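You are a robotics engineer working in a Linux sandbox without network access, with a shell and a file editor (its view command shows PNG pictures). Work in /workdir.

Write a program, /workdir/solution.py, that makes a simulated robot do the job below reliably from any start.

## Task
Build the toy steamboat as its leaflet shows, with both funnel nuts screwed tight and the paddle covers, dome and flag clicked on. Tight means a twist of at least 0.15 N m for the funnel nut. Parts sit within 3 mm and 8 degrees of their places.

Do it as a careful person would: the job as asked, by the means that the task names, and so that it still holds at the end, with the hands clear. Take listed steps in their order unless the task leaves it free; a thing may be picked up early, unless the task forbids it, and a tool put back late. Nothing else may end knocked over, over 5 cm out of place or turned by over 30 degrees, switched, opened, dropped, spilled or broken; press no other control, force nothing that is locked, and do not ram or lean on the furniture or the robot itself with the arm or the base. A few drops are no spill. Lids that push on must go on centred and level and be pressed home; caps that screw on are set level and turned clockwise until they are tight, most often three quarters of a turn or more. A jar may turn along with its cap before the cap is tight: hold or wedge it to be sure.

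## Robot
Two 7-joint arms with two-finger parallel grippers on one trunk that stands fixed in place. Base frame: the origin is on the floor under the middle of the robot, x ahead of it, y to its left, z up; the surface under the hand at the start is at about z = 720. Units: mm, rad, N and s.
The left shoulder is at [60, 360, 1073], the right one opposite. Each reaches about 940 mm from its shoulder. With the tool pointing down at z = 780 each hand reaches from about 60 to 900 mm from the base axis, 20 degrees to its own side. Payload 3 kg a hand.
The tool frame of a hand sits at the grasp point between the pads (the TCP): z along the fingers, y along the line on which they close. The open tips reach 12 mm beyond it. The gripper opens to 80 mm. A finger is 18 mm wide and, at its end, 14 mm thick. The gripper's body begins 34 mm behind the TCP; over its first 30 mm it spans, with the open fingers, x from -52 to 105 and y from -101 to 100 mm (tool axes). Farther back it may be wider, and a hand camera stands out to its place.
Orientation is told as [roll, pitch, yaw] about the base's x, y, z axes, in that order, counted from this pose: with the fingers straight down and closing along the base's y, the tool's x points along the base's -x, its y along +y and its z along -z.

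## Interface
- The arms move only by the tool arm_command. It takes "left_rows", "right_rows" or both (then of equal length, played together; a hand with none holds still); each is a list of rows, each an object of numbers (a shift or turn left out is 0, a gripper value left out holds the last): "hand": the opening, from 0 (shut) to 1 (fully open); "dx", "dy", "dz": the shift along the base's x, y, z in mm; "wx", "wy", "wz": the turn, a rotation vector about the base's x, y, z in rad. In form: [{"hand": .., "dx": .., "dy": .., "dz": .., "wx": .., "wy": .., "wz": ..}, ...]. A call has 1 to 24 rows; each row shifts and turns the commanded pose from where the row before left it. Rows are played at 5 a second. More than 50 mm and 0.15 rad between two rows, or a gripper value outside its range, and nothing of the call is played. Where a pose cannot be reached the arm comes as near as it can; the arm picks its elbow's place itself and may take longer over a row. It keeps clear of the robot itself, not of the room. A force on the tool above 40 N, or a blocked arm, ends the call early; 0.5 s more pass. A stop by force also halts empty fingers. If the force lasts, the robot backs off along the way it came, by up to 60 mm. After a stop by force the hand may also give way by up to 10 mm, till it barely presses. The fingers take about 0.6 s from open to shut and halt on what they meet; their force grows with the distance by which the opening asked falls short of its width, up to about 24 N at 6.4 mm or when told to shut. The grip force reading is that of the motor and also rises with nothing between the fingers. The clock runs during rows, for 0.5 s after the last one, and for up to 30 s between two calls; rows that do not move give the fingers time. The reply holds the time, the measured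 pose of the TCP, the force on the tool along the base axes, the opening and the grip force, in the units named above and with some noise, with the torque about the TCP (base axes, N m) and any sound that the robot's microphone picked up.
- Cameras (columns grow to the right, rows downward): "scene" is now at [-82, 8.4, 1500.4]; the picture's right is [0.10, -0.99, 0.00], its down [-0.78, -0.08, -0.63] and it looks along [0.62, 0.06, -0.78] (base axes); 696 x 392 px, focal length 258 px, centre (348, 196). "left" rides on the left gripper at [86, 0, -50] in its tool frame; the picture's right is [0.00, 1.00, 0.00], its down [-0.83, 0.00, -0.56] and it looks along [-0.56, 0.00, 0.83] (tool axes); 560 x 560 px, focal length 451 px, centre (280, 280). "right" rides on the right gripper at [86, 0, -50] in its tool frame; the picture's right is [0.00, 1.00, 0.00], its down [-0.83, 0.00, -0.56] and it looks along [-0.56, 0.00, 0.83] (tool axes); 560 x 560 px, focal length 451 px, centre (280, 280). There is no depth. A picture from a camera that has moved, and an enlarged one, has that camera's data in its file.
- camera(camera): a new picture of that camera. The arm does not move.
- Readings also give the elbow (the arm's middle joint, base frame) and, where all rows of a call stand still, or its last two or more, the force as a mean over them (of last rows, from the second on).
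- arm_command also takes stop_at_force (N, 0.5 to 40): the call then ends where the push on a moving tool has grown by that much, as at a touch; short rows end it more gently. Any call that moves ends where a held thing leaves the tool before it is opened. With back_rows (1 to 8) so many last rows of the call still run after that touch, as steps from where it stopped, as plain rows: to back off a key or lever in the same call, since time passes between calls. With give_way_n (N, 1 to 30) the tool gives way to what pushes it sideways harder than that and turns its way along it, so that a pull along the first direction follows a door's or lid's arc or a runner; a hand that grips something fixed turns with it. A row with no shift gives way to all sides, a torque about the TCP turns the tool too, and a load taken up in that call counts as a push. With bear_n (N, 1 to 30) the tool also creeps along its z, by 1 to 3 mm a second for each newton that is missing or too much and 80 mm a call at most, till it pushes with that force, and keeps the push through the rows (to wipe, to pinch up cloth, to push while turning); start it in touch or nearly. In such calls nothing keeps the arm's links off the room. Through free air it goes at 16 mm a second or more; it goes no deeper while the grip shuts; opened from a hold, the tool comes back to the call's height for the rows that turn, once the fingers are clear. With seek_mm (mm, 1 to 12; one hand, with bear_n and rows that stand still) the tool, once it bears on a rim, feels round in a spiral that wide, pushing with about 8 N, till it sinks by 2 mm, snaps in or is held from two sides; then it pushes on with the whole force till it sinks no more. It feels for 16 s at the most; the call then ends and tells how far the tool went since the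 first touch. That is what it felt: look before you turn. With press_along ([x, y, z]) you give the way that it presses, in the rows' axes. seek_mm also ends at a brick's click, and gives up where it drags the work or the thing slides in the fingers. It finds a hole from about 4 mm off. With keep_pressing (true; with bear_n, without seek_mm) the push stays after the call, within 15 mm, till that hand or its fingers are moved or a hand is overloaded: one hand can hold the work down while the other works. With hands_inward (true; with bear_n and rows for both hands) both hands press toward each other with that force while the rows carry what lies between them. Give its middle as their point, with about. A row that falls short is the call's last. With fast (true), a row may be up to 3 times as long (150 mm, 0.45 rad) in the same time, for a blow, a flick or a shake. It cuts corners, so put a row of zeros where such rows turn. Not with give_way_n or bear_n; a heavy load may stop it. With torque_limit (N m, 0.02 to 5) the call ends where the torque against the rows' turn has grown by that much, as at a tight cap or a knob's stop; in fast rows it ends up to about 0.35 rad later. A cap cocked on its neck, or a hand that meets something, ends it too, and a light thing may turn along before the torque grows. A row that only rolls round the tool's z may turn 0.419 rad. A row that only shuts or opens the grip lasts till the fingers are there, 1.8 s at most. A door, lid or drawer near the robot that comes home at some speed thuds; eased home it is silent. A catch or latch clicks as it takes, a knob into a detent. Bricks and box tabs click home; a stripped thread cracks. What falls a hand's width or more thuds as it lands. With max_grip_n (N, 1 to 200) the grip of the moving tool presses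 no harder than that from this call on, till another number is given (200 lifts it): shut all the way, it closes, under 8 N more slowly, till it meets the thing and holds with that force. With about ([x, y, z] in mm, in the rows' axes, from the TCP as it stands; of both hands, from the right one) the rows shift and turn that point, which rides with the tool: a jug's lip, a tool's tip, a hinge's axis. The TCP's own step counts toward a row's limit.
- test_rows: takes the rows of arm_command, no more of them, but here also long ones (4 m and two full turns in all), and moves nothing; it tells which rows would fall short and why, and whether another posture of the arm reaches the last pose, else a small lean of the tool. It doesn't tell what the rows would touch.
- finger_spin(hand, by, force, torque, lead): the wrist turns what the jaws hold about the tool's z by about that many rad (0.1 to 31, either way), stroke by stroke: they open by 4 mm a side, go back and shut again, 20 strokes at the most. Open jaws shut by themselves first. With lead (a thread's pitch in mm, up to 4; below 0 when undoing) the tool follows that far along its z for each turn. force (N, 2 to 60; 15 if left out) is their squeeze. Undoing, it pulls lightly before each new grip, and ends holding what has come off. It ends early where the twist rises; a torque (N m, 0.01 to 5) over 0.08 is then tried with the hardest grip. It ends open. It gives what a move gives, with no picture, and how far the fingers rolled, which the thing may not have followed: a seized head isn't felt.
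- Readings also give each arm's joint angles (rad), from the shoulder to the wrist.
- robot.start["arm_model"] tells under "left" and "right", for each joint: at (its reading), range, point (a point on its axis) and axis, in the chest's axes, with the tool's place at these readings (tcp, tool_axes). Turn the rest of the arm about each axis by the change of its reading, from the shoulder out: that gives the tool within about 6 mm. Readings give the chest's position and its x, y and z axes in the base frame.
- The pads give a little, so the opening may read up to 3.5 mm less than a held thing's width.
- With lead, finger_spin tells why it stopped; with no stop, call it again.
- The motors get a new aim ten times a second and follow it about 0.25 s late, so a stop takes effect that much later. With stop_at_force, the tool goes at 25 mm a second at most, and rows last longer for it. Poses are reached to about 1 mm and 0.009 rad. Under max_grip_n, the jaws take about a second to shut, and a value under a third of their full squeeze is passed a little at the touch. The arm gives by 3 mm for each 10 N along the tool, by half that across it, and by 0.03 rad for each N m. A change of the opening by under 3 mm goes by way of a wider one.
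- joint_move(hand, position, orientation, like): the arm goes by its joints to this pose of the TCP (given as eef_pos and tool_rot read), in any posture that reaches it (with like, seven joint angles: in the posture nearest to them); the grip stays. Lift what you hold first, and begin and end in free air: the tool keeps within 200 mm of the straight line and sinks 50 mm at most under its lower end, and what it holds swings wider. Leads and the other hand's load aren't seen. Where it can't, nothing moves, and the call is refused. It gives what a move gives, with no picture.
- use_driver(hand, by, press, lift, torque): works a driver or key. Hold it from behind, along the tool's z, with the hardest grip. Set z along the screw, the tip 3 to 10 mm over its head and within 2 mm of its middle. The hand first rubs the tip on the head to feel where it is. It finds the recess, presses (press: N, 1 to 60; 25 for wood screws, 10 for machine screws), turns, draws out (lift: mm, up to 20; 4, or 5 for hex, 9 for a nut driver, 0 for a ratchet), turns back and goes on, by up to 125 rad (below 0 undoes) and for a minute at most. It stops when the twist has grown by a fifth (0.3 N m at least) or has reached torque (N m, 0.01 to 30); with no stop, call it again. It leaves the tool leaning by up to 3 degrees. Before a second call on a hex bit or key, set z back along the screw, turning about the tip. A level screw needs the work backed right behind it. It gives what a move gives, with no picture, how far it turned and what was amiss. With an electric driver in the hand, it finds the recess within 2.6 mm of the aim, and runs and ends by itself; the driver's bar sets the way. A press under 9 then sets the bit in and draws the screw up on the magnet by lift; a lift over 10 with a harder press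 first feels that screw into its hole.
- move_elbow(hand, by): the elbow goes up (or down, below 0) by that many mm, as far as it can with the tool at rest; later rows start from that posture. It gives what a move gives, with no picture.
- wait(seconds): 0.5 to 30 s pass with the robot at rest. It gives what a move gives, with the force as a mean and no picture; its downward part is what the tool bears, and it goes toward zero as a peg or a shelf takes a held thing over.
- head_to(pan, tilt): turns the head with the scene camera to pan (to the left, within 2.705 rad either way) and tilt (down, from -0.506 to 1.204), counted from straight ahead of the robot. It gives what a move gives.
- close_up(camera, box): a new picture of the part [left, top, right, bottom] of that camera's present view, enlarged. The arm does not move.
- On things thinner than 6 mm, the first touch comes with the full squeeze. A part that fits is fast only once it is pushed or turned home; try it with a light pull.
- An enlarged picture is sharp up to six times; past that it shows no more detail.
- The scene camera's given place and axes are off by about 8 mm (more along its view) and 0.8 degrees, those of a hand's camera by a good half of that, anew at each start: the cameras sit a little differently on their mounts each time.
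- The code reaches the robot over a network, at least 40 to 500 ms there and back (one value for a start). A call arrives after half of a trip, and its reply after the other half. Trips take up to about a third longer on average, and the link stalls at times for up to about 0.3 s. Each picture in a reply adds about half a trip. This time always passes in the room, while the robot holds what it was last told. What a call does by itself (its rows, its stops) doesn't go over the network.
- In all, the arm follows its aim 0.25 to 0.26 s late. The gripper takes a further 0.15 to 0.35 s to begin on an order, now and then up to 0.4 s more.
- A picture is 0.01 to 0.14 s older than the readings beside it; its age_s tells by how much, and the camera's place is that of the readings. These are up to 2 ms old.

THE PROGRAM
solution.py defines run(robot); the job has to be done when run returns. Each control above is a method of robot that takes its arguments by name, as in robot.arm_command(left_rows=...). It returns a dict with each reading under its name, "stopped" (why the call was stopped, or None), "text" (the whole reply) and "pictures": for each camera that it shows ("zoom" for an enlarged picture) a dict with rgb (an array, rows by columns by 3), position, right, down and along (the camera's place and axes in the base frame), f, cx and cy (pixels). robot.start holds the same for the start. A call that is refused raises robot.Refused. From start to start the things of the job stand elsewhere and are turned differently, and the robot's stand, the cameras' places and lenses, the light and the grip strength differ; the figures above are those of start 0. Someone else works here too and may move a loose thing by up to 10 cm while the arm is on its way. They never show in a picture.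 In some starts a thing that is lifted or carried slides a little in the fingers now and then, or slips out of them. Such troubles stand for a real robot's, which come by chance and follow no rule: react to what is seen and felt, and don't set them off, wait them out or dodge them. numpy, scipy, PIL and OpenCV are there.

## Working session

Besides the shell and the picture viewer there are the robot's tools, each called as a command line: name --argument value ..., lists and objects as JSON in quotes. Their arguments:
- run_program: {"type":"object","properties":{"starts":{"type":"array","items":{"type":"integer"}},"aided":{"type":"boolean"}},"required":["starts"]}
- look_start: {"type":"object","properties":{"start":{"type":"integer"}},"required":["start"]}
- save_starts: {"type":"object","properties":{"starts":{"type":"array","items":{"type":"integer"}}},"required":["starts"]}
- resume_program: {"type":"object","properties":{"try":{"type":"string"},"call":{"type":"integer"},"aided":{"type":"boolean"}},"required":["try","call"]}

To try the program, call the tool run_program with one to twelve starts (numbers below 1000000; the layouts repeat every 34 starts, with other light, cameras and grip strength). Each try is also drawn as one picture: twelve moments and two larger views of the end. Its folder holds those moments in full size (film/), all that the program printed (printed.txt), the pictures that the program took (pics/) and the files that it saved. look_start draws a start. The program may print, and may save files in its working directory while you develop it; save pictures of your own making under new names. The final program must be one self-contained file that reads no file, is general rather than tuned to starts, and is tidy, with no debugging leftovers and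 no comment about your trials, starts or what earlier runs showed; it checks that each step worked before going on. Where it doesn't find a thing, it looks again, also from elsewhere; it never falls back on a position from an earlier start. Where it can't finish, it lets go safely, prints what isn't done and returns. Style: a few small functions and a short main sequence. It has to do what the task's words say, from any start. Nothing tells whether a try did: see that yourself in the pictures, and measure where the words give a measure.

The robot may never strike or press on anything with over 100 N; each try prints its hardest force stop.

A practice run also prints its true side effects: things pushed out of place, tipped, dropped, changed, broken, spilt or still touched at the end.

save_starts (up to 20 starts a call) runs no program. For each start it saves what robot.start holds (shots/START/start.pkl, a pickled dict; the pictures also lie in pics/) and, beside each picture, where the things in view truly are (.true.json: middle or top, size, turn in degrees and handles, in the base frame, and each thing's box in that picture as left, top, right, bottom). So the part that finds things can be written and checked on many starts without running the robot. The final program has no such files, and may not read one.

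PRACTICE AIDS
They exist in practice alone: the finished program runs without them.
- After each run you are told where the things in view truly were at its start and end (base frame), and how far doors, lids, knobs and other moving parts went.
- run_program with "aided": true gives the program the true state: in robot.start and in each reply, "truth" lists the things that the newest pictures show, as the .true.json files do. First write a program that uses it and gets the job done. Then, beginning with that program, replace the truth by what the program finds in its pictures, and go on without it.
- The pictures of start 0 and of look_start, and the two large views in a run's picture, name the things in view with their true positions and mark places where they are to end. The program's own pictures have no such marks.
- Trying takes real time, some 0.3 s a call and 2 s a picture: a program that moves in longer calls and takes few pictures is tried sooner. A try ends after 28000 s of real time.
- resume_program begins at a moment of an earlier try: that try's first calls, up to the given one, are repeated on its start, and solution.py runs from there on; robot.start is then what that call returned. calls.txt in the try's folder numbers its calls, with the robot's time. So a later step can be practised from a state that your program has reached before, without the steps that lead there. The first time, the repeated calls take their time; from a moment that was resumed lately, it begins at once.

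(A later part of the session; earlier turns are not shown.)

```bash
cd /workdir; cat /tmp/r4.py; cat /tmp/v1.py; sed -n 215,420p src/c_see.py
```

```text
exec(open('/workdir/dev/cases.py').read())
n=0
for c in cases('02*',['locate'],'nut'):
    U=locate(c['views'],c['kind'],c['T']); V=c['out']; n+=1; k=c['kind']
    if (U is None)!=(V is None) or U is not None and (norm(apply(U-V,k.shape.middle))>1 or angle(U[:3,2],V[:3,2])>3):
        print(c['run'],c['n'],k.name,'old',None if V is None else fm(V),'new',None if U is None else fm(U),flush=True)
    if U is not None: print('%.2f'%max(score(v,k,U)[0] for v in c['views']),end=' ')
print(n,'cases')
exec(open('/workdir/dev/cases.py').read())
ims=[]
for f in sys.argv[1:]:
    r,n=f.split(':'); c=case('/workdir/runs/%s/case%03d.pkl'%(r,int(n))); U=locate(c['views'],c['kind'],c['T']); print(fm(c['T']), None if U is None else fm(U))
    if U is None: U=c['T']
    for v in c['views'][-3:]:
        print([round(float(x),2) for x in (fit([v], c['kind'].shape, U, [0.5], [0.1] * 3 + [0.001] * 3)[0], score(v,c['kind'],U)[0])])
        ims.append(draw(v,[(c['kind'].shape,U)],count=200))
    while len(ims)%3: ims.append(ims[-1]*0)
mont(ims,3,scale=0.7)
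    if abs(spare) < 0.2:
        level = about(apply(T, shape.middle), nudge(np.r_[0, 0, 0, -spare * unit(lean)])) @ T
        flat, level = fit(views, shape, level, (1.5, 0.8, 0.5), (3, 3, 3, 1e-4, 1e-4, 0.15))
        if flat > support - (0.03 if abs(spare) > 0.08 else 0.07):
            return flat, level
    return support, T


def score(view, kind, T, shifts=np.zeros((1, 2))):
    """How well the picture shows the thing at pose T, for each of some shifts in pixels."""
    shape, eye = kind.shape, view.eye(T)
    points, faces = shape.probes
    normals, paints = shape.normals[faces], shape.paints[faces]
    # White and steel walls take the colour of their surroundings.
    telling = ~np.isin(paints, ("white", "steel")) | (normals @ T[2, :3] > 0.6)
    seen = telling & ((unit(eye - points) * normals).sum(1) > 0.2)
    seen[seen] = ~shape.hides(eye, points[seen])
    whole = seen.sum()
    seen[seen] = view.sees(apply(T, points[seen]))
    _, rim, across = view.outline(shape, T, 70)
    if len(rim) < 10 or seen.sum() < max(3, 0.3 * whole):
        return np.zeros(len(shifts))
    inside = view.pixel(apply(T, points)) + shifts[:, None]
    colour = sum(sample(view.likeness(paint), inside[:, seen & (paints == paint)]).sum(1)
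                 for paint in set(paints[seen])) / seen.sum()
    edges = view.contrast(rim + shifts[:, None], across)[1].mean(1)
    if kind.paint in ("steel", "black"):  # The board and the shadows look the same, but have no sharp edges.
        spill = 1 - edges
    else:
        corners, a = view.pixel(apply(T, shape.corners)), np.arange(19) / 3
        ways = np.c_[np.cos(a), np.sin(a)]
        halo = corners[(corners @ ways.T).argmax(0)] + ways * 3 * view.scale(T[:3, 3])
        spill = sample(view.likeness(kind.paint), halo + shifts[:, None]).mean(1)
    return colour * (1 - spill) * (0.3 + edges) / 1.3 * (seen.sum() / whole) ** 0.25


def seeds(view, kind, beds=("grey", "deck")):
    """Unexplained patches of the kind's paint and size, as (strength, view, pixel)."""
    patch = view.likeness(kind.paint) * (kind is not BALLAST)
    if kind in (BALLAST, COVER):  # These may look grey, like the board, and show only by standing out.
        odd = cv2.absdiff(view.rgb, cv2.medianBlur(view.rgb, 75)) * view.camera.tint
        patch = np.maximum(patch, view.likeness("steel") * np.clip(odd.max(2) / 20 - 0.6, 0, 1))
    patch = patch * view.unexplained(beds)
    size = 0.17 * np.sqrt(kind.shape.areas.sum()) * view.scale(view.ground(view.size / 2, BOARD))
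    k = min(1, 3 / size)
    small = cv2.resize(patch, None, fx=k, fy=k, interpolation=cv2.INTER_AREA)
    blob = cv2.GaussianBlur(small, (0, 0), size * k) - cv2.GaussianBlur(small, (0, 0), 2 * size * k)
    rows, columns = np.nonzero((blob == cv2.dilate(blob, np.ones((7, 7)))) & (blob > 0.02))
    pixels = (np.c_[columns, rows] + 0.5) / k - 0.5
    on_table = (abs(view.ground(pixels, BOARD)[:, :2] - [30, 20]) < [540, 315]).all(1)
    margin = np.minimum(np.minimum(pixels, view.size - pixels).min(1) / (4 * size), 1)
    return [(s, view, p) for s, p in zip((blob[rows, columns] * margin)[on_table], pixels[on_table])]


def flipped(kind, T):
    return T @ about(kind.shape.middle, turn("x", 180))


def attitudes(kind):
    """The ways that a loose part may lie, in groups with their likelihood: level, leaning, on its side, upside down."""
    spins = range(0, 360 // kind.spins, 30) if kind.spins else [0]
    rolls = range(0, 360 // kind.spins, 45) if kind.spins else [0]
    sides = [turn("zx", (roll, 90)) for roll in rolls]
    sides = [side for side in sides if np.ptp(apply(side, kind.shape.corners)[:, 2]) < 54]
    groups = [(1, [turn("z", spin) for spin in spins]),
              (0.93, [turn("zxz", (roll, 25, way)) for roll in rolls for way in range(0, 360, 90)]),
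              (0.93, [turn("z", way) @ side for side in sides for way in range(0, 360 >> kind.flips, 30)]),
              (0.75, [turn("xz", (180, spin)) for spin in spins if not kind.flips])]
    return [group for group in groups if group[1]]


def rest(view, shape, attitude, pixel, z=None):
    """The pose of a shape that has its middle at the pixel, and stands on the floor or has it at the height z."""
    R = attitude[:3, :3]
    corners = (shape.corners - shape.middle) @ R.T
    foot = corners[corners[:, 2] < corners[:, 2].min() + 3].mean(0)
    for level in sorted({TABLE, *(floor[4] for floor in FLOORS)}, reverse=True):
        middle = view.ground(pixel, level - corners[:, 2].min() if z is None else z)
        if floor_under((middle + foot)[None])[0] >= level:
            return pose(middle - R @ shape.middle, R)


def recognise(view, kind, poses, loose=FREE):
    """Slides the poses over the picture and fits the best of them; returns the best score and pose."""
    shape, found, bare = kind.shape, [], copy(view)
    bare.blockers = []
    for T in poses:
        middle = apply(T, shape.middle)
        shifts = np.array(list(product(np.linspace(-0.6, 0.6, 11), repeat=2))) * shape.radius * view.scale(middle)
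        scores = score(bare, kind, T, shifts)
        place = view.ground(view.pixel(middle) + shifts[scores.argmax()], middle[2])
        found.append((scores.max(), pose(place - middle) @ T))
    found = strongest(found)
    reaches, fitted = np.geomspace(shape.radius / 7, 0.6, 5), [(0, poses[0])]
    for first, T in found[:4]:
        if first > max(0.1, 0.7 * found[0][0]):
            support, T = fit([view], shape, T, reaches, np.repeat([min(shape.radius / 4, 30), 0.25], 3) * loose)
            fitted.append((score(view, kind, T)[0] * np.sqrt(support), T))
    return strongest(fitted)[0]


def hull_in(view):
    """The hull's pose in a picture of unknown brightness and colour cast, or None."""
    found = [(0, None)]
    for gain, green, blue in product((150, 190), (0, 0.07, -0.07), (0, 0.12, -0.12, 0.24)):
        view.camera.tint = np.array([1 - blue, 1 + green, 1 + blue]) * gain / np.median(view.rgb.max(2))
        for _, _, pixel in strongest(seeds(view, HULL))[:3]:
            poses = [pose(view.ground(pixel, 0)) @ turn("z", a) @ shift(-40) for a in range(0, 360, 12)]
            found = strongest(found + [recognise(view, HULL, poses)])
            if found[0][0] > SURE:
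                return found[0][1]
    return found[0][1] if found[0][0] > 0.35 else None


def identify(view, kind, pixel, z=None):
    """The score and the pose of the part that best explains the picture round a pixel."""
    shape, found = kind.shape, []
    for weight, group in attitudes(kind):
        best, T = recognise(view, kind, [rest(view, shape, A, pixel, z) for A in group], FREE if found else LEVEL)
        found.append((weight * best, best, T))
        if found[0][0] > SURE + 0.15:
            break
    _, best, T = strongest(found)[0]
    # The floor tells the distance better than the size does.
    return best, rest(view, shape, T, view.pixel(apply(T, shape.middle)), z)


def search(views, kind, count, doubts=()):
    """The likeliest places of so many parts of this kind, as (score, pose); those near doubtful ones count less."""
    def trust(T):
        return 0.5 ** sum(norm(apply(T, shape.middle) - place) < 30 for place in doubts)

    shape, tried, found = kind.shape, [], []
    for home in kind.homes:
        view = max(views, key=lambda v: v.margin(apply(home, shape.middle)))
        _, T = fit([view], shape, home, (3, 2, 1.2), (1, 1, 0.5, 0.03, 0.03, 0.03))
        found.append((score(view, kind, T)[0] * 1.3, T))
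    patches = strongest(seed for view in views for seed in seeds(view, kind))
    for strength, view, pixel in patches:
        place = view.ground(pixel, BOARD + 10)
        sure = [apply(T, shape.middle) for s, T in found if s * trust(T) > SURE]
        if len(sure) >= count or len(tried) == 18 or strength < patches[0][0] / 8:
            break
        if all(norm(place - p) > 12 for p in tried) and all(norm(place - p) > shape.radius for p in sure):
            tried.append(place)
            found.append(identify(view, kind, pixel))
    kept = []
    for s, T in sorted(found, key=lambda find: -find[0] * trust(find[1])):
        if s > LIKELY and all(norm(apply(T - U, shape.middle)) > 0.7 * shape.radius for _, U in kept):
            kept.append((s, T))
    return kept[:count]


def perches(kind, a, b):
    """Poses of a part that may lie on others, from patches of its paint that two views show at one spot."""
    beds, levels, pairs = {"grey", *PAINTS} - {kind.paint, "paper"}, np.arange(TABLE, 110, 2), []
    for (s, _, p), (t, _, q) in product(*(strongest(seeds(view, kind, beds))[:8] for view in (a, b))):
        gaps = norm(a.ground(p, levels[:, None]) - b.ground(q, levels[:, None]), axis=1)
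        if gaps.min() < kind.shape.radius / 2:
            pairs.append((min(s, t), q, levels[gaps.argmin()]))
    for _, pixel, z in strongest(pairs)[:4]:
        looks, T = identify(b, kind, pixel, z)
        ray = unit(b.eye() - apply(T, kind.shape.middle))
        if looks > LIKELY:
            yield max((pose(mm * ray) @ T for mm in range(-20, 21, 2)), key=lambda U: score(a, kind, U)[0])


def locate(views, kind, T):
    """The pose of a part that the last view and another show, at about T or elsewhere; None if they don't."""
    def guesses():
        yield [T, recognise(views[-1], kind, [T], LEVEL)[1]]
        yield [U for view in views for _, U in search([view], kind, 1)]
        yield [U for view in views[:-1] for U in perches(kind, view, views[-1])]

    found = []
    for poses in guesses():
        poses += [flipped(kind, U) for U in poses if kind is MAST]  # Its two ends look much alike.
        for _, U in (pin_down(views, kind.shape, guess) for guess in poses):
            *others, last = (fit([view], kind.shape, U, [0.5], [0.1] * 3 + [0.001] * 3)[0] for view in views)
            support, looks = (max(others) + last) / 2, max(score(view, kind, U)[0] for view in views)
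            found.append(((support + min(looks, 0.6) / 2) * (min(max(others), last) > 0.15), support, U))
        best, support, U = strongest(found)[0]
        if best > 0.72:
            break
    return U if best > 0.5 or best and support > 0.33 else None  # A glaring picture shows edges, but no colours.


def grasp_seen(view, kind, hand, grasp):
    """The hand's pose in the frame of the part that it holds, which may have slid since it was `grasp`."""
    def fitted(slip, freedom=(2, 0.3, 2, 0.01, 0.03)):
        sigma = *freedom, 0.05 if kind is DUCK else 0.01
        return fit([view], kind.shape, hand @ slip @ inv(grasp), (2, 1.2, 0.8, 0.5, 0.3), sigma, grasp)

    support, T = fitted(np.eye(4))
    slips = [shift(z=-mm) @ turn("y", a) for mm, a in product((0, 4, 8, 12, 16), (0, 10, -10))][1:]
    best, U = strongest(map(fitted, slips))[0]
    T = U if best > support + 0.05 else T
    if apart(hand, T @ grasp) < 4:  # Unless it slid, the pick tells its distance better than its size does.
        _, T = fitted(np.eye(4), (0.25, 0.3, 0.7, 0.005, 0.007))
    unseen = 0 if kind.spins else step_of(grasp @ inv(hand) @ T)[5]  # A round part may as well not have turned.
    return turn("z", np.degrees(unseen)) @ inv(T) @ hand
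```

```bash
cd /workdir; cat src/f_job.py
```

```text
# ---------------------------------------------------------------- the table

@dataclass(eq=False)
class Part:
    kind: Kind
    T: np.ndarray
    seat: Seat = None  # once it is seen to sit there
    fast: bool = False  # once it has clicked or come tight

    @property
    def middle(self):
        return apply(self.T, self.kind.shape.middle)


class Table:
    """What is known of the things on the table, and the looks that tell it."""

    def __init__(self, robot):
        frame = shift(600, 0, 764) @ turn("z", -90)
        self.robot, self.head = robot, Camera(robot, "scene", frame)
        self.arms = [Arm(robot, side, frame) for side in ("right", "left")]
        self.hull, self.parts, self.leaflet = Part(HULL, np.eye(4)), [], None
        self.doubted = []  # sightings that have come to nothing
        self.busy = None  # the arm that is over the table
        self.held = self.grasp = self.width = None  # its part, its pose in the part's frame, the width it pinches

    def loose(self):
        return [part for part in self.parts if not part.seat]

    def missing(self, kind):
        return sum(seat.kind is kind for seat in SEATS) - sum(part.kind is kind for part in self.parts)

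    def doubt(self, part):
        self.parts.remove(part)
        self.doubted.append(part)

    def at(self, seat):
        return self.hull.T @ seat.T

    def sits(self, part, seat):
        """Whether a part is in a seat, and fast there if it should be. A fast part has little play to doubt."""
        return part.fast == bool(seat.fastening) and astray(part.kind, part.T, self.at(seat), 1 + part.fast) < 1

    def things(self, *but):
        parts = [(part.kind.shape, part.T) for part in (self.hull, *self.parts) if part not in but]
        return [(HOLDERS, np.eye(4))] + parts

    def cloud(self, *but):
        """Points on all that a hand must keep clear of; the leaflet gets a margin."""
        leaflet = apply(self.leaflet, LEAFLET.shape.cloud[::9] * [1.03, 1, 1] - [0, 7, 0])
        return np.concatenate([leaflet] + [apply(T, shape.cloud) for shape, T in self.things(*but)])

    def way(self, arm, goal, opening=None):
        load = apply(inv(self.grasp), self.held.kind.shape.cloud[::3]) if self.held else np.zeros((0, 3))
        return route(arm, goal, max(arm.opening, opening or 0), self.cloud(self.held), load)

    def unwind(self, arm, goal):
        """Takes a hand up, and by the joints to a goal, for an arm winds itself up as it follows rows."""
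        way = self.way(arm, arm.home)
        arm.command(arm.rows(way if arm.reaches(*way) else [raised(arm.T, 220)], 45, 0.14))
        arm.swing(goal)

    def use(self, arm):
        """Makes room for an arm, or with None for the head's view."""
        if self.busy not in (None, arm):
            self.unwind(self.busy, self.busy.parking)
        self.busy = arm

    def travel(self, arm, goal, opening=None):
        self.use(arm)
        if not arm.reaches(*(way := self.way(arm, goal, opening))):
            self.unwind(arm, arm.home)
            if not arm.manages(way := self.way(arm, goal, opening)):
                raise Trouble(f"the {arm.side} arm does not reach that far")
        arm.move(*way, opening=opening)

    def block(self, views, *but):
        """Tells the views which known things may hide others."""
        known = [(PLATE, np.eye(4)), (LEAFLET.shape, self.leaflet)] + self.things(*but)
        for view in views:
            view.blockers = [blocker for blocker in view.blockers if blocker[0] is FINGER] + known
        return views

    def look(self, arm):
        view = arm.camera.look()
        view.blockers = arm.fingers(self.width if self.held else 0)
        return view

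    def look_from(self, arm, poses, opening=None):
        return [self.travel(arm, T, opening) or self.look(arm) for T in poses]

    def glance(self, arm, point, distance, yaw, tilt):
        """A hand's view of a point from about this side, or from the nearest side that its arm reaches."""
        poses = [(viewpoint(point, distance, yaw + a, tilt + b), abs(a) / 10 + b / 5)
                 for a, b in product(range(-180, 180, 15), (0, 10, 20))]
        poses = [T for T, _ in sorted(poses, key=lambda option: arm.strain(option[0]) + option[1])]
        self.use(arm)
        return self.look_from(arm, [next(filter(arm.reaches, poses[:30]), poses[0])], opening=80)[0]

    def take_bearings(self, camera):
        """Finds the hull and the leaflet with a camera that overlooks the table; returns whether it sees them well."""
        wide = camera.look()
        for x, y in ((0, 0), (-300, 0), (300, 0), (0, -150), (0, 200)):
            view = camera.close_up(wide, list(product((x - 400, x + 400), (y - 220, y + 230), [-15])))
            if (T := hull_in(view)) is not None:
                break
        else:
            return False
        camera.frame = camera.frame @ T
        camera.calibrate([view], FIXTURES, (6, 4, 3, 2, 1.2, 1))
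        camera.balance([view])
        for arm in self.arms:
            arm.camera.frame = camera.frame
        view = camera.close_up(wide, list(product((-400, 450), (60, 330), (TABLE, 120))))
        stands = [shift(x, 150, TABLE) @ turn("z", a) for a in range(-28, 29, 4) for x in (-40, 80)]
        self.leaflet = recognise(view, LEAFLET, stands, (2, 2, 0.01, 0.01, 0.01, 1))[1]
        self.leaflet[1, 3] = max(self.leaflet[1, 3], 122)  # It stands clear of the board.
        return camera.tint.min() > GLARE

    def find_hull(self):
        """Looks for the hull with the head's camera or, if that is of no use, with those of the hands."""
        for arm in self.arms:
            arm.move(arm.parking)
        self.robot.head_to(pan=0, tilt=0.8)
        if self.head and self.take_bearings(self.head):
            return
        self.head = None
        for arm in self.arms:
            arm.swing(viewpoint((0, 40, 0), 560, 90, 34))
            seen = self.take_bearings(arm.camera)
            arm.swing(arm.parking)
            if seen:
                return
        raise Trouble("the hull is not in sight")

    def calibrate(self, arm):
        """Shows the hull to a hand's camera from several sides."""
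        camera, views, offsets = arm.camera, [], []
        for x, distance, yaw, tilt in ((40, 340, 5, 35), (20, 290, 80, 50), (40, 320, 165, 20), (20, 230, 90, 10)):
            views.append(self.glance(arm, (x, 0, 0), distance, 90 - arm.sign * yaw, tilt))
            offsets.append((arm.reading @ CAMERA_IN_HAND - views[-1].told)[:3, 3])
        camera.offset = np.mean(offsets, 0)
        self.block(views, self.hull)
        _, T = fit(views[:1], HULL.shape, np.eye(4), (20, 14, 10, 7, 5), (25, 25, 10, 0.01, 0.01, 0.03))
        camera.frame = camera.frame @ T
        arm.sight = camera.calibrate(views, HULL.shape, (8, 6, 4, 3, 1.5, 0.8, 0.5, 0.4))
        camera.balance(self.block(views))

    def collect(self, views):
        """Finds the loose parts anew in these views; those on the hull and those that they don't show are kept."""
        old = [part for part in self.loose() if floor_under(part.middle[None])[0] < 0]
        self.parts = [part for part in self.parts if part not in old]
        for kind in SEARCH_ORDER:
            if missing := self.missing(kind):
                doubts = [part.middle for part in self.doubted if part.kind is kind]
                self.parts += [Part(kind, T) for _, T in search(self.block(views), kind, missing, doubts)]
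        for part in old:
            if self.missing(part.kind) and all(norm(part.middle - other.middle) > 20 for other in self.loose()):
                self.parts.append(part)

    def survey(self):
        """Looks the table over with the head's camera."""
        if self.head:
            self.use(None)
            wide = self.head.look()
            self.collect([self.head.close_up(wide, list(product((x, x + 380), (y, y + 290), (TABLE, -10))))
                          for x in (-470, -160, 150) for y in (-310, -70)])

    def sweep(self):
        """Looks the table over with the hands' cameras."""
        self.collect([self.glance(self.arms[x < 0], (x, y, BOARD), 340, 90, 15)
                      for x, y in product((350, 130, -90, -310), (-180, 70))])

    def boat_views(self, x):
        arm = max(self.arms, key=lambda arm: arm.sight)
        return [self.glance(arm, (x, 0, 30), 270, yaw, tilt) for yaw, tilt in ((45, 35), (135, 35), (90, 0))]

    def search_boat(self, seat):
        """Looks round a seat for a part that may have fallen on the boat."""
        if not self.missing(seat.kind):
            return self.survey()
        views = self.block(self.boat_views(seat.T[0, 3]))
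        T = locate(views, seat.kind, self.at(seat))
        if T is not None and max(score(view, seat.kind, T)[0] for view in views) > LIKELY:
            self.parts.append(Part(seat.kind, T))

    def refit(self, views, part):
        """Brings a loose part's pose up to date from near views; raises if the part is not there."""
        arm, found = self.busy, locate(self.block(views, part), part.kind, part.T)
        if found is None:  # It has been moved, or something is in the way of a view.
            views = views + self.look_from(arm, [lookout(arm, part.middle, arm.opening, self.cloud(), tilts=[8])])
            found = locate(self.block(views, part), part.kind, part.T)
        if found is None:
            self.doubt(part)
            raise Trouble(f"the {part.kind.name} is not where it was seen")
        sunk = -clearance(apply(found, part.kind.shape.corners))
        part.T = shift(z=sunk if 0 < sunk < 4 else 0) @ found

    def follow_hull(self, views):
        """Sees where the hull, which has some play in its cradle, has got to with all that sits on it."""
        freedom = (1, 1, 0.05, 1e-4, 1e-4, 0.006)
        self.hull.T = fit(self.block(views, self.hull), HULL.shape, self.hull.T, (2, 1.2, 0.8, 0.5), freedom)[1]
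        for part in self.parts:
            part.T = self.at(part.seat) if part.seat else part.T

    def inspect(self, views, part, seat):
        """Sees whether a part sits in its seat; raises, with its pose brought up to date, if not."""
        self.follow_hull(views)
        shape, end = part.kind.shape, self.at(seat)
        support, T = fit(self.block(views, part), shape, end, (1.5, 0.8, 0.5), (1, 1, 1, 0.02, 0.02, 0.05))
        better, U = strongest(pin_down(views, shape, start) for start in (T, part.T))[0]
        part.T, part.seat = U if better > max(support + 0.04, 0.35) else T, None
        if max(support, better) < 0.22:
            self.refit(views, part)
        if not self.sits(part, seat):
            raise Trouble(f"the {part.kind.name} does not sit right")
        part.T, part.seat = end, seat


# ---------------------------------------------------------------- the job

@dataclass
class Plan:
    """An arm takes a part that lies at `start` and sets it down in a seat or aside; take and put are its poses."""
    arm: Arm
    width: float
    start: np.ndarray
    take: np.ndarray
    put: np.ndarray
    seat: Seat


class Job(Table):
    """The steps that are done on the table."""

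    def open_seats(self):
        return [seat for seat in SEATS if all(part.seat is not seat for part in self.parts)]

    def tried(self, step, *arguments):
        """Does a step; if it fails or is refused, tells that and returns None."""
        try:
            return step(*arguments)
        except Exception as trouble:
            print(trouble)

    def plan(self, part, seat, *gone):
        """The easiest way to take a part to its seat or, with no seat, to stand it on a free spot; or None."""
        kind, best, cheapest, cloud = part.kind, None, np.inf, self.cloud(part, *gone)
        here = near(cloud, part.T)
        there = near(cloud, seat.T) if seat else free_spots(self.arms, kind, self.cloud(*gone))
        flips = [part.T, flipped(kind, part.T)][:1 + kind.flips]
        starts = [T for flip in flips for T in twins(kind, flip)]
        for (cost, grasp, width), arm in product(grasps(kind), self.arms):
            cost += 0.3 * (arm is not self.busy) + 12 * max(0, 0.55 - arm.sight)
            if cost > cheapest or seat and seat.fastening == "screw" and grasp[2, 2] < 0.999:
                continue
            take, start, rise = best_hold(arm, grasp, width, starts, here, 4, cheapest - cost)
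            if start is None:
                continue
            hand, limit = shift(z=rise) @ start @ grasp, cheapest - cost - take
            grasp = inv(start) @ hand
            if seat:
                put, end, rise = best_hold(arm, grasp, width, twins(kind, self.at(seat)), there, seat.slide, limit)
            else:
                (put, end), rise = best_rest(arm, kind, grasp, width, there, cloud, limit), 0
            if end is not None:
                cheapest, best = cost + take + put, Plan(arm, width, start, hand, shift(z=rise) @ end @ grasp, seat)
        return best

    def approach(self, part, seat):
        """Brings a hand over a part and sees it from there; returns the plan, or None if no grasp has room."""
        seen = []
        for _ in range(12):
            plan = seat and self.plan(part, seat) or self.plan(part, None)
            if not plan and seen:
                return None
            arm = plan.arm if plan else self.arms[int(part.middle[0] < 20)]
            opening = jaws(plan.take, plan.width, self.cloud(part)) if plan else 80
            hover = plan.take @ shift(z=50) if plan else lookout(arm, part.middle, opening, self.cloud())
            if arm in seen and (apart(arm.T, hover) < 18 or seen.count(arm) > 1):
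                self.travel(arm, hover, opening)
                return plan
            self.use(arm)
            if arm.wound and not seen:
                self.unwind(arm, arm.home)
            side = lookout(arm, part.middle, opening, self.cloud(), hover)
            stages = [[hover, plan.take], [raised(plan.take, 90), raised(plan.put, 130), plan.put]] if plan else []
            if arm.manages([side], *stages):
                self.refit(self.look_from(arm, [side, hover], opening), part)
                seen.append(arm)
        raise Trouble(f"no hand gets over the {part.kind.name}")

    def in_the_way(self, part):
        """The loose neighbour, if any, that leaves no room round a part."""
        others = sorted(self.loose(), key=lambda other: norm(other.middle - part.middle))[1:4]
        if self.plan(part, None, *others):
            return next((other for other in others if self.plan(part, None, other)), others[0])

    def best_stroke(self, part):
        """The arm and the stroke that best move a part toward a place where a grasp has room."""
        cloud, points = self.cloud(part), apply(part.T, part.kind.shape.cloud)
        ways = (way for way in ways_out(points, cloud) if self.plan(Part(part.kind, pose(way) @ part.T), None, part))
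        options = [(-cost - arm.strain(stroke[0]) - norm(way) / 25, arm, *stroke) for way in islice(ways, 8)
                   for cost, *stroke in strokes(points, way, near(cloud, part.T)) for arm in self.arms]
        if options and np.isfinite(strongest(options)[0][0]):
            return strongest(options)[0][1:]
        if not part.fast:
            self.doubt(part)
        raise Trouble(f"no hand gets at the {part.kind.name}")

    def shove(self, part):
        """Slides a part for which no grasp has room, with the fingertips behind it or else on top of it."""
        arm, hand, step, on_top = self.best_stroke(part)
        self.travel(arm, shift(z=45) @ hand, opening=0)
        if arm.feel(shift(z=-8 * on_top) @ hand, 3, mm=2.5) != on_top:
            arm.refused.append(hand)
            raise Trouble(f"the fingers did not get at the {part.kind.name}")
        start = shift(z=-3 * on_top) @ arm.T
        arm.command(arm.rows([start, step @ start], 3, 0.05), stop_at_force=20 if on_top else 8)
        arm.ease()
        arm.feel(shift(z=45) @ arm.T, 8)
        part.T = step @ part.T

    def take(self, part, plan, lift=35):
        arm, hand, opening = plan.arm, plan.take, plan.arm.opening
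        if (arm.centre(hand @ shift(z=30)) or arm.centre(hand)) and apart(arm.T, hand) > 3:
            arm.refused.append(hand)
            raise Trouble(f"the hand met something on its way to the {part.kind.name}")
        # The jaws will centre the part and square it.
        self.grasp = inv(plan.start) @ hand @ nudge(step_of(inv(hand) @ arm.T) * [1, 0, 1, 0, 1, 0])
        arm.grip(0)
        if not -5 < arm.opening - plan.width < 2.5 or arm.feel(shift(z=lift) @ arm.T, 7, mm=5) and arm.opening > 3:
            if arm.opening < 1:
                self.parts.remove(part)
            arm.grip(opening)
            raise Trouble(f"the {part.kind.name} could not be picked up")
        self.held, self.width = part, plan.width
        self.check_jaws()

    def check_jaws(self):
        opening, part = self.busy.opening, self.held
        if opening < 1:
            self.held = None
            self.parts.remove(part)
            raise Trouble(f"the {part.kind.name} slipped out of the fingers")
        if opening < max(self.width - 9, 0.75 * self.width):
            top = apply(inv(self.grasp), part.kind.shape.corners)[:, 2].max()
            self.grasp, self.width = self.grasp @ shift(z=top + 10), opening
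            raise Trouble(f"the {part.kind.name} hangs in the fingers by its end")

    def check_grasp(self):
        """Sees how the held part now sits between the fingers, and where the hull is under it."""
        self.check_jaws()
        arm, part = self.busy, self.held
        views = self.block([self.look(arm)], part)
        self.grasp = grasp_seen(views[0], part.kind, arm.T, self.grasp)
        part.T = arm.T @ inv(self.grasp)
        self.follow_hull(views)

    def hover(self, seat):
        """Carries the held part to just over its seat; returns its pose in the seat and how high to let it go."""
        arm = self.busy
        for count in range(5):
            ends, cloud = twins(seat.kind, self.at(seat)), near(self.cloud(self.held), seat.T)
            _, end, rise = best_hold(arm, self.grasp, self.width, ends, cloud, seat.slide + 2)
            off_axis = self.grasp[2, 2] < 0.996 or norm(self.grasp[:2, 3]) > 2.5
            if end is None or off_axis and seat.fastening == "screw":
                raise Trouble(f"the {seat.kind.name} sits askew in the fingers")
            over = shift(z=max(seat.lead, rise) + 16) @ end @ self.grasp
            if count and apart(arm.T, over) < 7:
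                return end, rise
            self.travel(arm, over)
            self.check_grasp()
        raise Trouble(f"the {seat.kind.name} keeps shifting in the fingers")

    def lower(self, seat, end, rise):
        """Feels the held part on to its mate and down; returns whether it went in."""
        arm, home = self.busy, end @ self.grasp
        enough = home[2, 3] + {"screw": 12.2, "click": 3.2, "": rise + 2.5}[seat.fastening]
        arm.centre(shift(z=max(seat.lead + 3, rise)) @ home)
        for may_seek in (True, False):
            while (before := arm.T[2, 3]) > enough or before > home[2, 3] + rise + 1 and not seat.fastening:
                arm.feel(shift(z=rise or -3) @ home, 5, mm=2.5)
                self.check_jaws()
                if arm.T[2, 3] > before - 1:
                    break
            if arm.T[2, 3] < enough:
                return True
            if may_seek:
                arm.seek()
                home[:2, 3] = arm.T[:2, 3]
        return False

    def click(self):
        """Presses the held part home; returns whether it is fast."""
        arm = self.busy
        for force in (12, 22):
            arm.feel(shift(z=-16) @ arm.T, force, mm=1.5)
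            if "snap" in arm.heard:
                return True
        return arm.feel(shift(z=8) @ arm.T, 4, mm=1.5)

    def screw(self, seat):
        """Turns the held nut down its stud; returns whether it came tight."""
        tight = any(self.busy.screw() for _ in range(6))
        self.grasp = inv(self.at(seat)) @ self.busy.T
        return tight

    def let_go(self):
        """Opens the jaws and draws the hand back gently."""
        arm, part, self.held = self.busy, self.held, None
        part.T = arm.T @ inv(self.grasp)
        arm.grip(jaws(arm.T, self.width, self.cloud(part)))
        arm.feel(arm.T @ shift(z=20), 6, mm=3)
        arm.move(arm.T @ shift(z=30))

    def mount(self, seat):
        """Puts the held part in its seat, fastens it and sees that it sits right."""
        arm, part = self.busy, self.held
        for _ in range(3):
            arm.heard = ""
            end, rise = self.hover(seat)
            if self.lower(seat, end, rise) and (seat.fastening != "click" or self.click()):
                break
            arm.feel(shift(z=end[2, 3] + seat.lead + 10 - (arm.T @ inv(self.grasp))[2, 3]) @ arm.T, 12)
        else:
            raise Trouble(f"the {part.kind.name} does not go home")
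        part.fast = self.screw(seat) if seat.fastening == "screw" else bool(seat.fastening)
        self.let_go()
        views = [self.look(arm)] + self.look_from(arm, [lookout(arm, part.middle, arm.opening, self.cloud(), arm.T)])
        if seat.fastening and not part.fast:
            self.refit(views, part)
            raise Trouble(f"the {part.kind.name} does not come tight")
        self.inspect(views, part, seat)

    def turn_straight(self, part, plan):
        """Turns a part that is fast on its mate, but points the wrong way, where it sits."""
        self.take(part, plan, lift=0)
        plan.arm.feel(plan.put, 8)
        self.let_go()

    def set_aside(self):
        """Stands the held part on a free spot or, failing that, lowers it where it is."""
        self.check_jaws()
        arm, kind = self.busy, self.held.kind
        spots = free_spots(self.arms, kind, self.cloud())
        _, end = best_rest(arm, kind, self.grasp, self.width, spots, self.cloud(self.held))
        if end is not None:
            self.tried(self.travel, arm, shift(z=25) @ end @ self.grasp)
        self.check_jaws()
        arm.feel(shift(z=TABLE - arm.T[2, 3]) @ arm.T, 4, mm=2.5)
        self.let_go()

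    def recover(self):
        """Gets the busy hand empty and clear of things after a trouble."""
        if self.busy:
            self.busy.ease()
            self.busy.feel(raised(self.busy.T, min(self.busy.T[2, 3] + 40, 120)), 10, mm=5)
        for _ in range(4):
            if self.held:
                self.tried(self.set_aside)

    def advance(self, seat):
        """Mounts a part in the seat, or else stands it or what is in its way elsewhere; raises at a trouble."""
        if self.missing(seat.kind):
            raise Trouble(f"a {seat.kind.name} is not in sight")
        parts = [part for part in self.loose() if part.kind is seat.kind]
        part = min(parts, key=lambda part: norm(part.middle - seat.T[:3, 3]))
        plan, other = self.approach(part, seat), None
        if self.sits(part, seat):
            part.T, part.seat = self.at(seat), seat
            return True
        if not plan and (other := self.in_the_way(part)):
            plan = self.approach(other, None)
        if not plan:
            self.shove(part)
        elif part.kind is FLAG and part.fast and norm((plan.take - plan.put)[:3, 3]) < 5:
            self.turn_straight(part, plan)
        else:
            self.take(other or part, plan)
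            self.mount(seat) if plan.seat else self.set_aside()
        return True

    def place(self, seat):
        """Gets a part into a seat, looking the table over after each trouble; returns whether it sits there."""
        looks = cycle([self.survey, lambda: self.search_boat(seat), self.sweep])
        for arm in self.arms:
            arm.refused = []
        for _ in range(20):
            if not self.tried(self.advance, seat):
                self.tried(self.recover)
                self.tried(next(looks))
            if seat not in self.open_seats():
                return True
        return False

    def review(self):
        """Looks once more at the parts that nothing holds down; returns whether they all still sit."""
        views = self.boat_views(50)
        for part in [part for part in self.parts if part.kind in (DUCK, DOME, FLAG, BUOYS[-1])]:
            self.tried(self.inspect, views, part, part.seat)
        return not self.open_seats()

    def set_up(self):
        self.find_hull()
        self.survey()
        for arm in self.arms:
            self.calibrate(arm)
        return True

    def build(self):
        for _ in range(2):
            if not all(map(self.place, self.open_seats())) or self.review():
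                break


def run(robot):
    job = Job(robot)
    if any(job.tried(job.set_up) for _ in range(2)):
        job.tried(job.build)
    if job.held:
        job.tried(job.recover)
    job.tried(job.use, None)
    left = [seat.kind.name for seat in job.open_seats()]
    print("Not done: " + ", ".join(left) if left else "The steamboat is built.")
```

```bash
cd /workdir; cat /tmp/r4.out; grep -n "def mont" -A12 dev/*.py | head -30; python /tmp/v1.py 021_start11:31 023_start2:55
```

```text
0.78 0.68 0.80 0.79 021_start11 31 funnel nut old None new [28.8 -66.2 -25.3 | 0.4 95.0 88.2]
0.01 0.73 0.52 0.76 0.78 0.87 0.80 0.74 0.84 0.86 0.81 0.64 0.79 0.87 0.73 0.73 0.90 0.77 0.71 0.80 0.88 0.79 0.91 0.90 0.85 0.83 0.89 0.83 0.71 0.71 0.82 0.74 0.84 0.83 023_start2 55 funnel nut old [-5.8 -22.6 35.9 | 0.0 -0.0 -1.3] new None
dev/lib.py:12:def mont(ims,cols,out='/workdir/m.png',scale=1):
dev/lib.py-13-    h=max(i.shape[0] for i in ims); w=max(i.shape[1] for i in ims)
dev/lib.py-14-    M=np.zeros((-(-len(ims)//cols)*h,cols*w,3),np.uint8)
dev/lib.py-15-    for k,i in enumerate(ims):
dev/lib.py-16-        r,c=divmod(k,cols); M[r*h:r*h+i.shape[0],c*w:c*w+i.shape[1]]=i
dev/lib.py-17-    cv2.imwrite(out,M if scale==1 else cv2.resize(M,None,fx=scale,fy=scale,interpolation=cv2.INTER_AREA))
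dev/lib.py-18-RUNS=sorted(glob.glob('/workdir/runs/010_*'))+sorted(glob.glob('/workdir/runs/008_*'))
dev/lib.py-19-I4=np.eye(4)
dev/lib.py-20-def gfit(build,x,views,reaches=(3,1.5,.8,.5),count=500):
dev/lib.py-21-    x=np.array(x,float)
dev/lib.py-22-    for reach in reaches:
dev/lib.py-23-        sh,T=build(x); rows=[]; P=[build(x+e*1e-2) for e in np.eye(len(x))]
dev/lib.py-24-        for v in views:
--
dev/meas.py:35:def mont(ims,cols,out='/workdir/m.png'):
dev/meas.py-36-    h=max(i.shape[0] for i in ims); w=max(i.shape[1] for i in ims)
dev/meas.py-37-    M=np.zeros((-(-len(ims)//cols)*h,cols*w,3),np.uint8)
dev/meas.py-38-    for k,i in enumerate(ims):
dev/meas.py-39-        r,c=divmod(k,cols); M[r*h:r*h+i.shape[0],c*w:c*w+i.shape[1]]=i
dev/meas.py-40-    cv2.imwrite(out,M)
dev/meas.py-41-CAL={'right':nudge(np.array([4.1,-3.3,-5.3,.0007,-.0005,-.0041])),'left':nudge(np.array([1.9,4.8,3.8,.0005,-.0039,.0048]))}
dev/meas.py-42-def tri(pairs):
dev/meas.py-43-    A=np.zeros((3,3)); b=np.zeros(3)
dev/meas.py-44-    for v,u in pairs:
dev/meas.py-45-        o=v.T[:3,3]; d=unit(v.ground(u,0)-o); M=np.eye(3)-np.outer(d,d); A+=M; b+=M@o
dev/meas.py-46-    return np.linalg.solve(A,b)
[43.2 -79.2 -18.5 | -0.3 97.1 89.8] [28.8 -66.2 -25.3 | 0.4 95.0 88.2]
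[0.16, 0.01]
[0.36, 0.0]
[0.71, 0.0]
[30.8 0.4 68.6 | -0.0 -0.0 -0.0] None
[0.09, 0.0]
[0.09, 0.0]
[0.26, 0.02]
```

View /workdir/m.png

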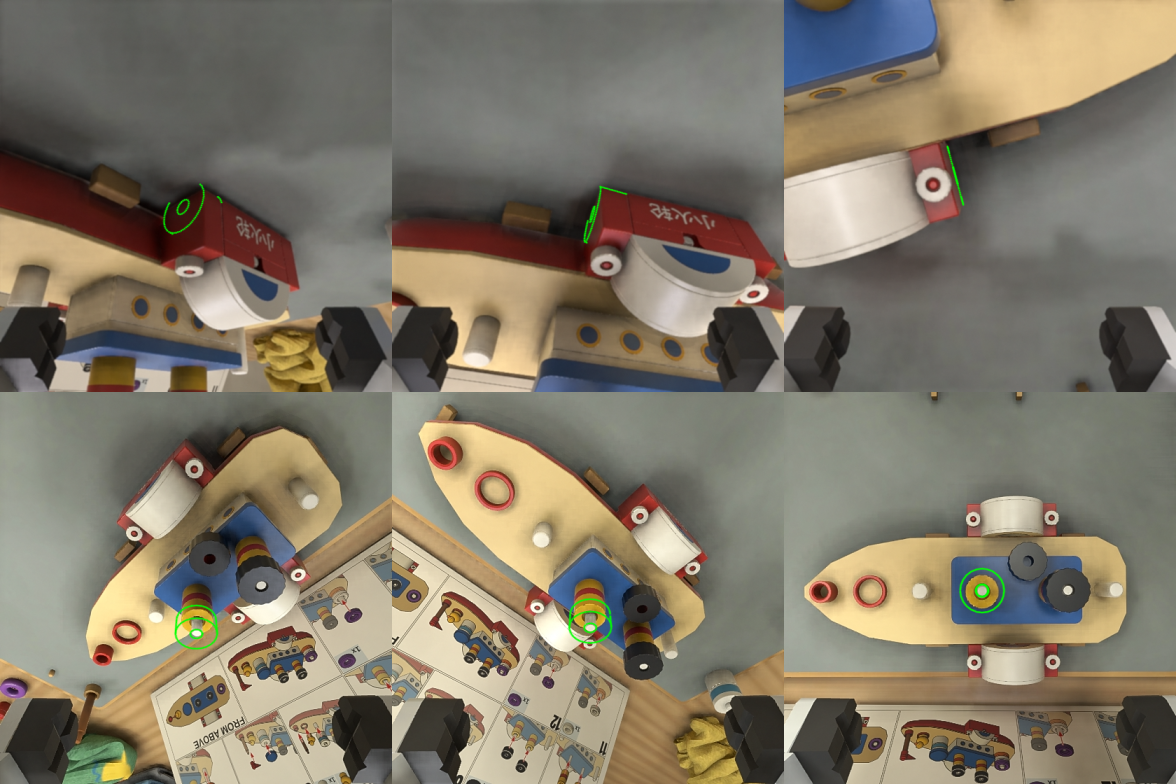

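```bash
cd /workdir; cat dev/cases.py; head -12 dev/lib.py; cat /tmp/t10.py; cat dev/replay.py; cat /tmp/r4.out | tail -5
```

```text
exec(open('/workdir/dev/lib.py').read())
KINDS={k.name:k for k in SEARCH_ORDER+[LEAFLET,HULL]}
def case(f):
    c=pickle.load(open(f,'rb')); vs=[]
    for d in c['views']:
        v=View.__new__(View); cam=Camera(None,'x',None); cam.frame,cam.mount,cam.lens,cam.tint,cam.offset=d['cam']
        v.camera,v.told,v.told_f,v.centre=cam,d['told'],d['f'],d['centre']; v.rgb=cv2.imdecode(d['png'],1); v.size=np.array(v.rgb.shape[1::-1]); v.maps={}
        v.blockers=[]
        for n,T in d['blockers']:
            if n=='fixtures': v.blockers+=[(HULL.shape,T),(PLATE,T),(HOLDERS,T)]
            else: v.blockers.append((dict(finger=FINGER,plate=PLATE,holders=HOLDERS).get(n) or KINDS[n].shape,T))
        vs.append(v)
    c['views']=vs; c['kind']=KINDS[c['kind']]; c['n']=int(f[-7:-4]); c['run']=f.split('/')[-2]; return c
def cases(pattern,what=None,kind=None):
    for f in sorted(glob.glob('/workdir/runs/%s/case*.pkl'%pattern)):
        c=pickle.load(open(f,'rb'))
        if (what is None or c['what'] in what) and (kind is None or kind in c['kind']): yield case(f)
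def fm(T):
    l = np.degrees(lean_of(T)); return "[%.1f %.1f %.1f | %.1f %.1f %.1f]" % (*T[:3, 3], *l[:2], np.degrees(np.arctan2(T[1, 0] - T[0, 1], T[0, 0] + T[1, 1])))
import glob,pickle,sys,json,time
exec(''.join(open(f).read() for f in sorted(glob.glob('/workdir/src/*.py'))))
np.set_printoptions(suppress=True,precision=2,linewidth=200)
def draw(v,items,count=900,crop=None,size=None,col=(0,255,0),text=None):
    im=v.rgb[:,:,::-1].copy(); U=[v.outline(sh,T,count)[1] for sh,T in items]; U=np.concatenate(U+[np.zeros((0,2))]); k=1; o=np.zeros(2)
    if crop and len(U):
        c=(U.max(0)+U.min(0))/2; h=(U.max(0)-U.min(0)).max()/2*crop; o=c-h; k=size/(2*h)
        im=cv2.warpAffine(im,np.array([[k,0,-k*o[0]],[0,k,-k*o[1]]]),(size,size),flags=cv2.INTER_CUBIC)
    for u in (U-o)*k: cv2.circle(im,tuple(np.round(u*8).astype(int)),5,col,-1,cv2.LINE_AA,3)
    if text: cv2.putText(im,text,(2,11),0,.4,(0,0,0),3); cv2.putText(im,text,(2,11),0,.4,(0,255,255),1)
    return im
def mont(ims,cols,out='/workdir/m.png',scale=1):
exec(open('/workdir/dev/cases.py').read())
n=0
for c in cases(sys.argv[1],['locate']):
    U=locate(c['views'],c['kind'],c['T']); V=c['out']; n+=1; k=c['kind']
    if (U is None)!=(V is None) or U is not None and (norm(apply(U-V,k.shape.middle))>1 or angle(U[:3,2],V[:3,2])>3):
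        print(c['run'],c['n'],k.name,'old',None if V is None else fm(V),'new',None if U is None else fm(U),flush=True)
print(n,'cases')
import glob,json,sys,time,pickle
exec(''.join(open(f).read() for f in sorted(glob.glob(__import__('os').environ.get('SRC','/workdir/src')+'/*.py'))))
np.set_printoptions(suppress=True,precision=2,linewidth=200)
def pic(f):
    j=json.load(open(f[:-4]+'.json')); j['rgb']=np.ascontiguousarray(cv2.imread(f)[:,:,::-1]); return j
def files(run): return sorted(glob.glob('/workdir/runs/%s/pics/*.png'%run),key=lambda f:int(f.split('/')[-1].split('_')[0]))
class Tape:
    start=pickle.load(open('/workdir/shots/0/start.pkl','rb'))
    def __init__(s,run): s.fs=[f for f in files(run)[3:] if 'scene' in f or 'zoom' in f]
    def camera(s,camera): return dict(pictures={camera:pic(s.fs.pop(0))})
    def close_up(s,camera,box): return dict(pictures=dict(zoom=pic(s.fs.pop(0))))
def begin(run):
    job=Job(Tape(run)); job.take_bearings(job.head); return job
0.78 0.68 0.80 0.79 021_start11 31 funnel nut old None new [28.8 -66.2 -25.3 | 0.4 95.0 88.2]
0.01 0.73 0.52 0.76 0.78 0.87 0.80 0.74 0.84 0.86 0.81 0.64 0.79 0.87 0.73 0.73 0.90 0.77 0.71 0.80 0.88 0.79 0.91 0.90 0.85 0.83 0.89 0.83 0.71 0.71 0.82 0.74 0.84 0.83 023_start2 55 funnel nut old [-5.8 -22.6 35.9 | 0.0 -0.0 -1.3] new None
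0.69 0.78 0.82 0.67 0.84 0.74 0.77 0.77 0.90 0.72 0.67 0.82 0.79 0.82 0.61 0.88 0.88 0.76 0.71 0.91 0.78 0.76 0.81 0.80 0.54 025_start72 62 funnel nut old [-235.4 -230.3 -7.6 | 90.0 1.4 6.5] new None
025_start72 64 funnel nut old [-234.3 -202.8 -43.6 | 90.0 2.4 0.2] new [-226.2 -199.4 -39.1 | 101.7 -13.8 -7.8]
0.26 025_start72 65 funnel nut old [-196.6 -154.1 -47.1 | -61.4 0.8 -179.8] new None
```

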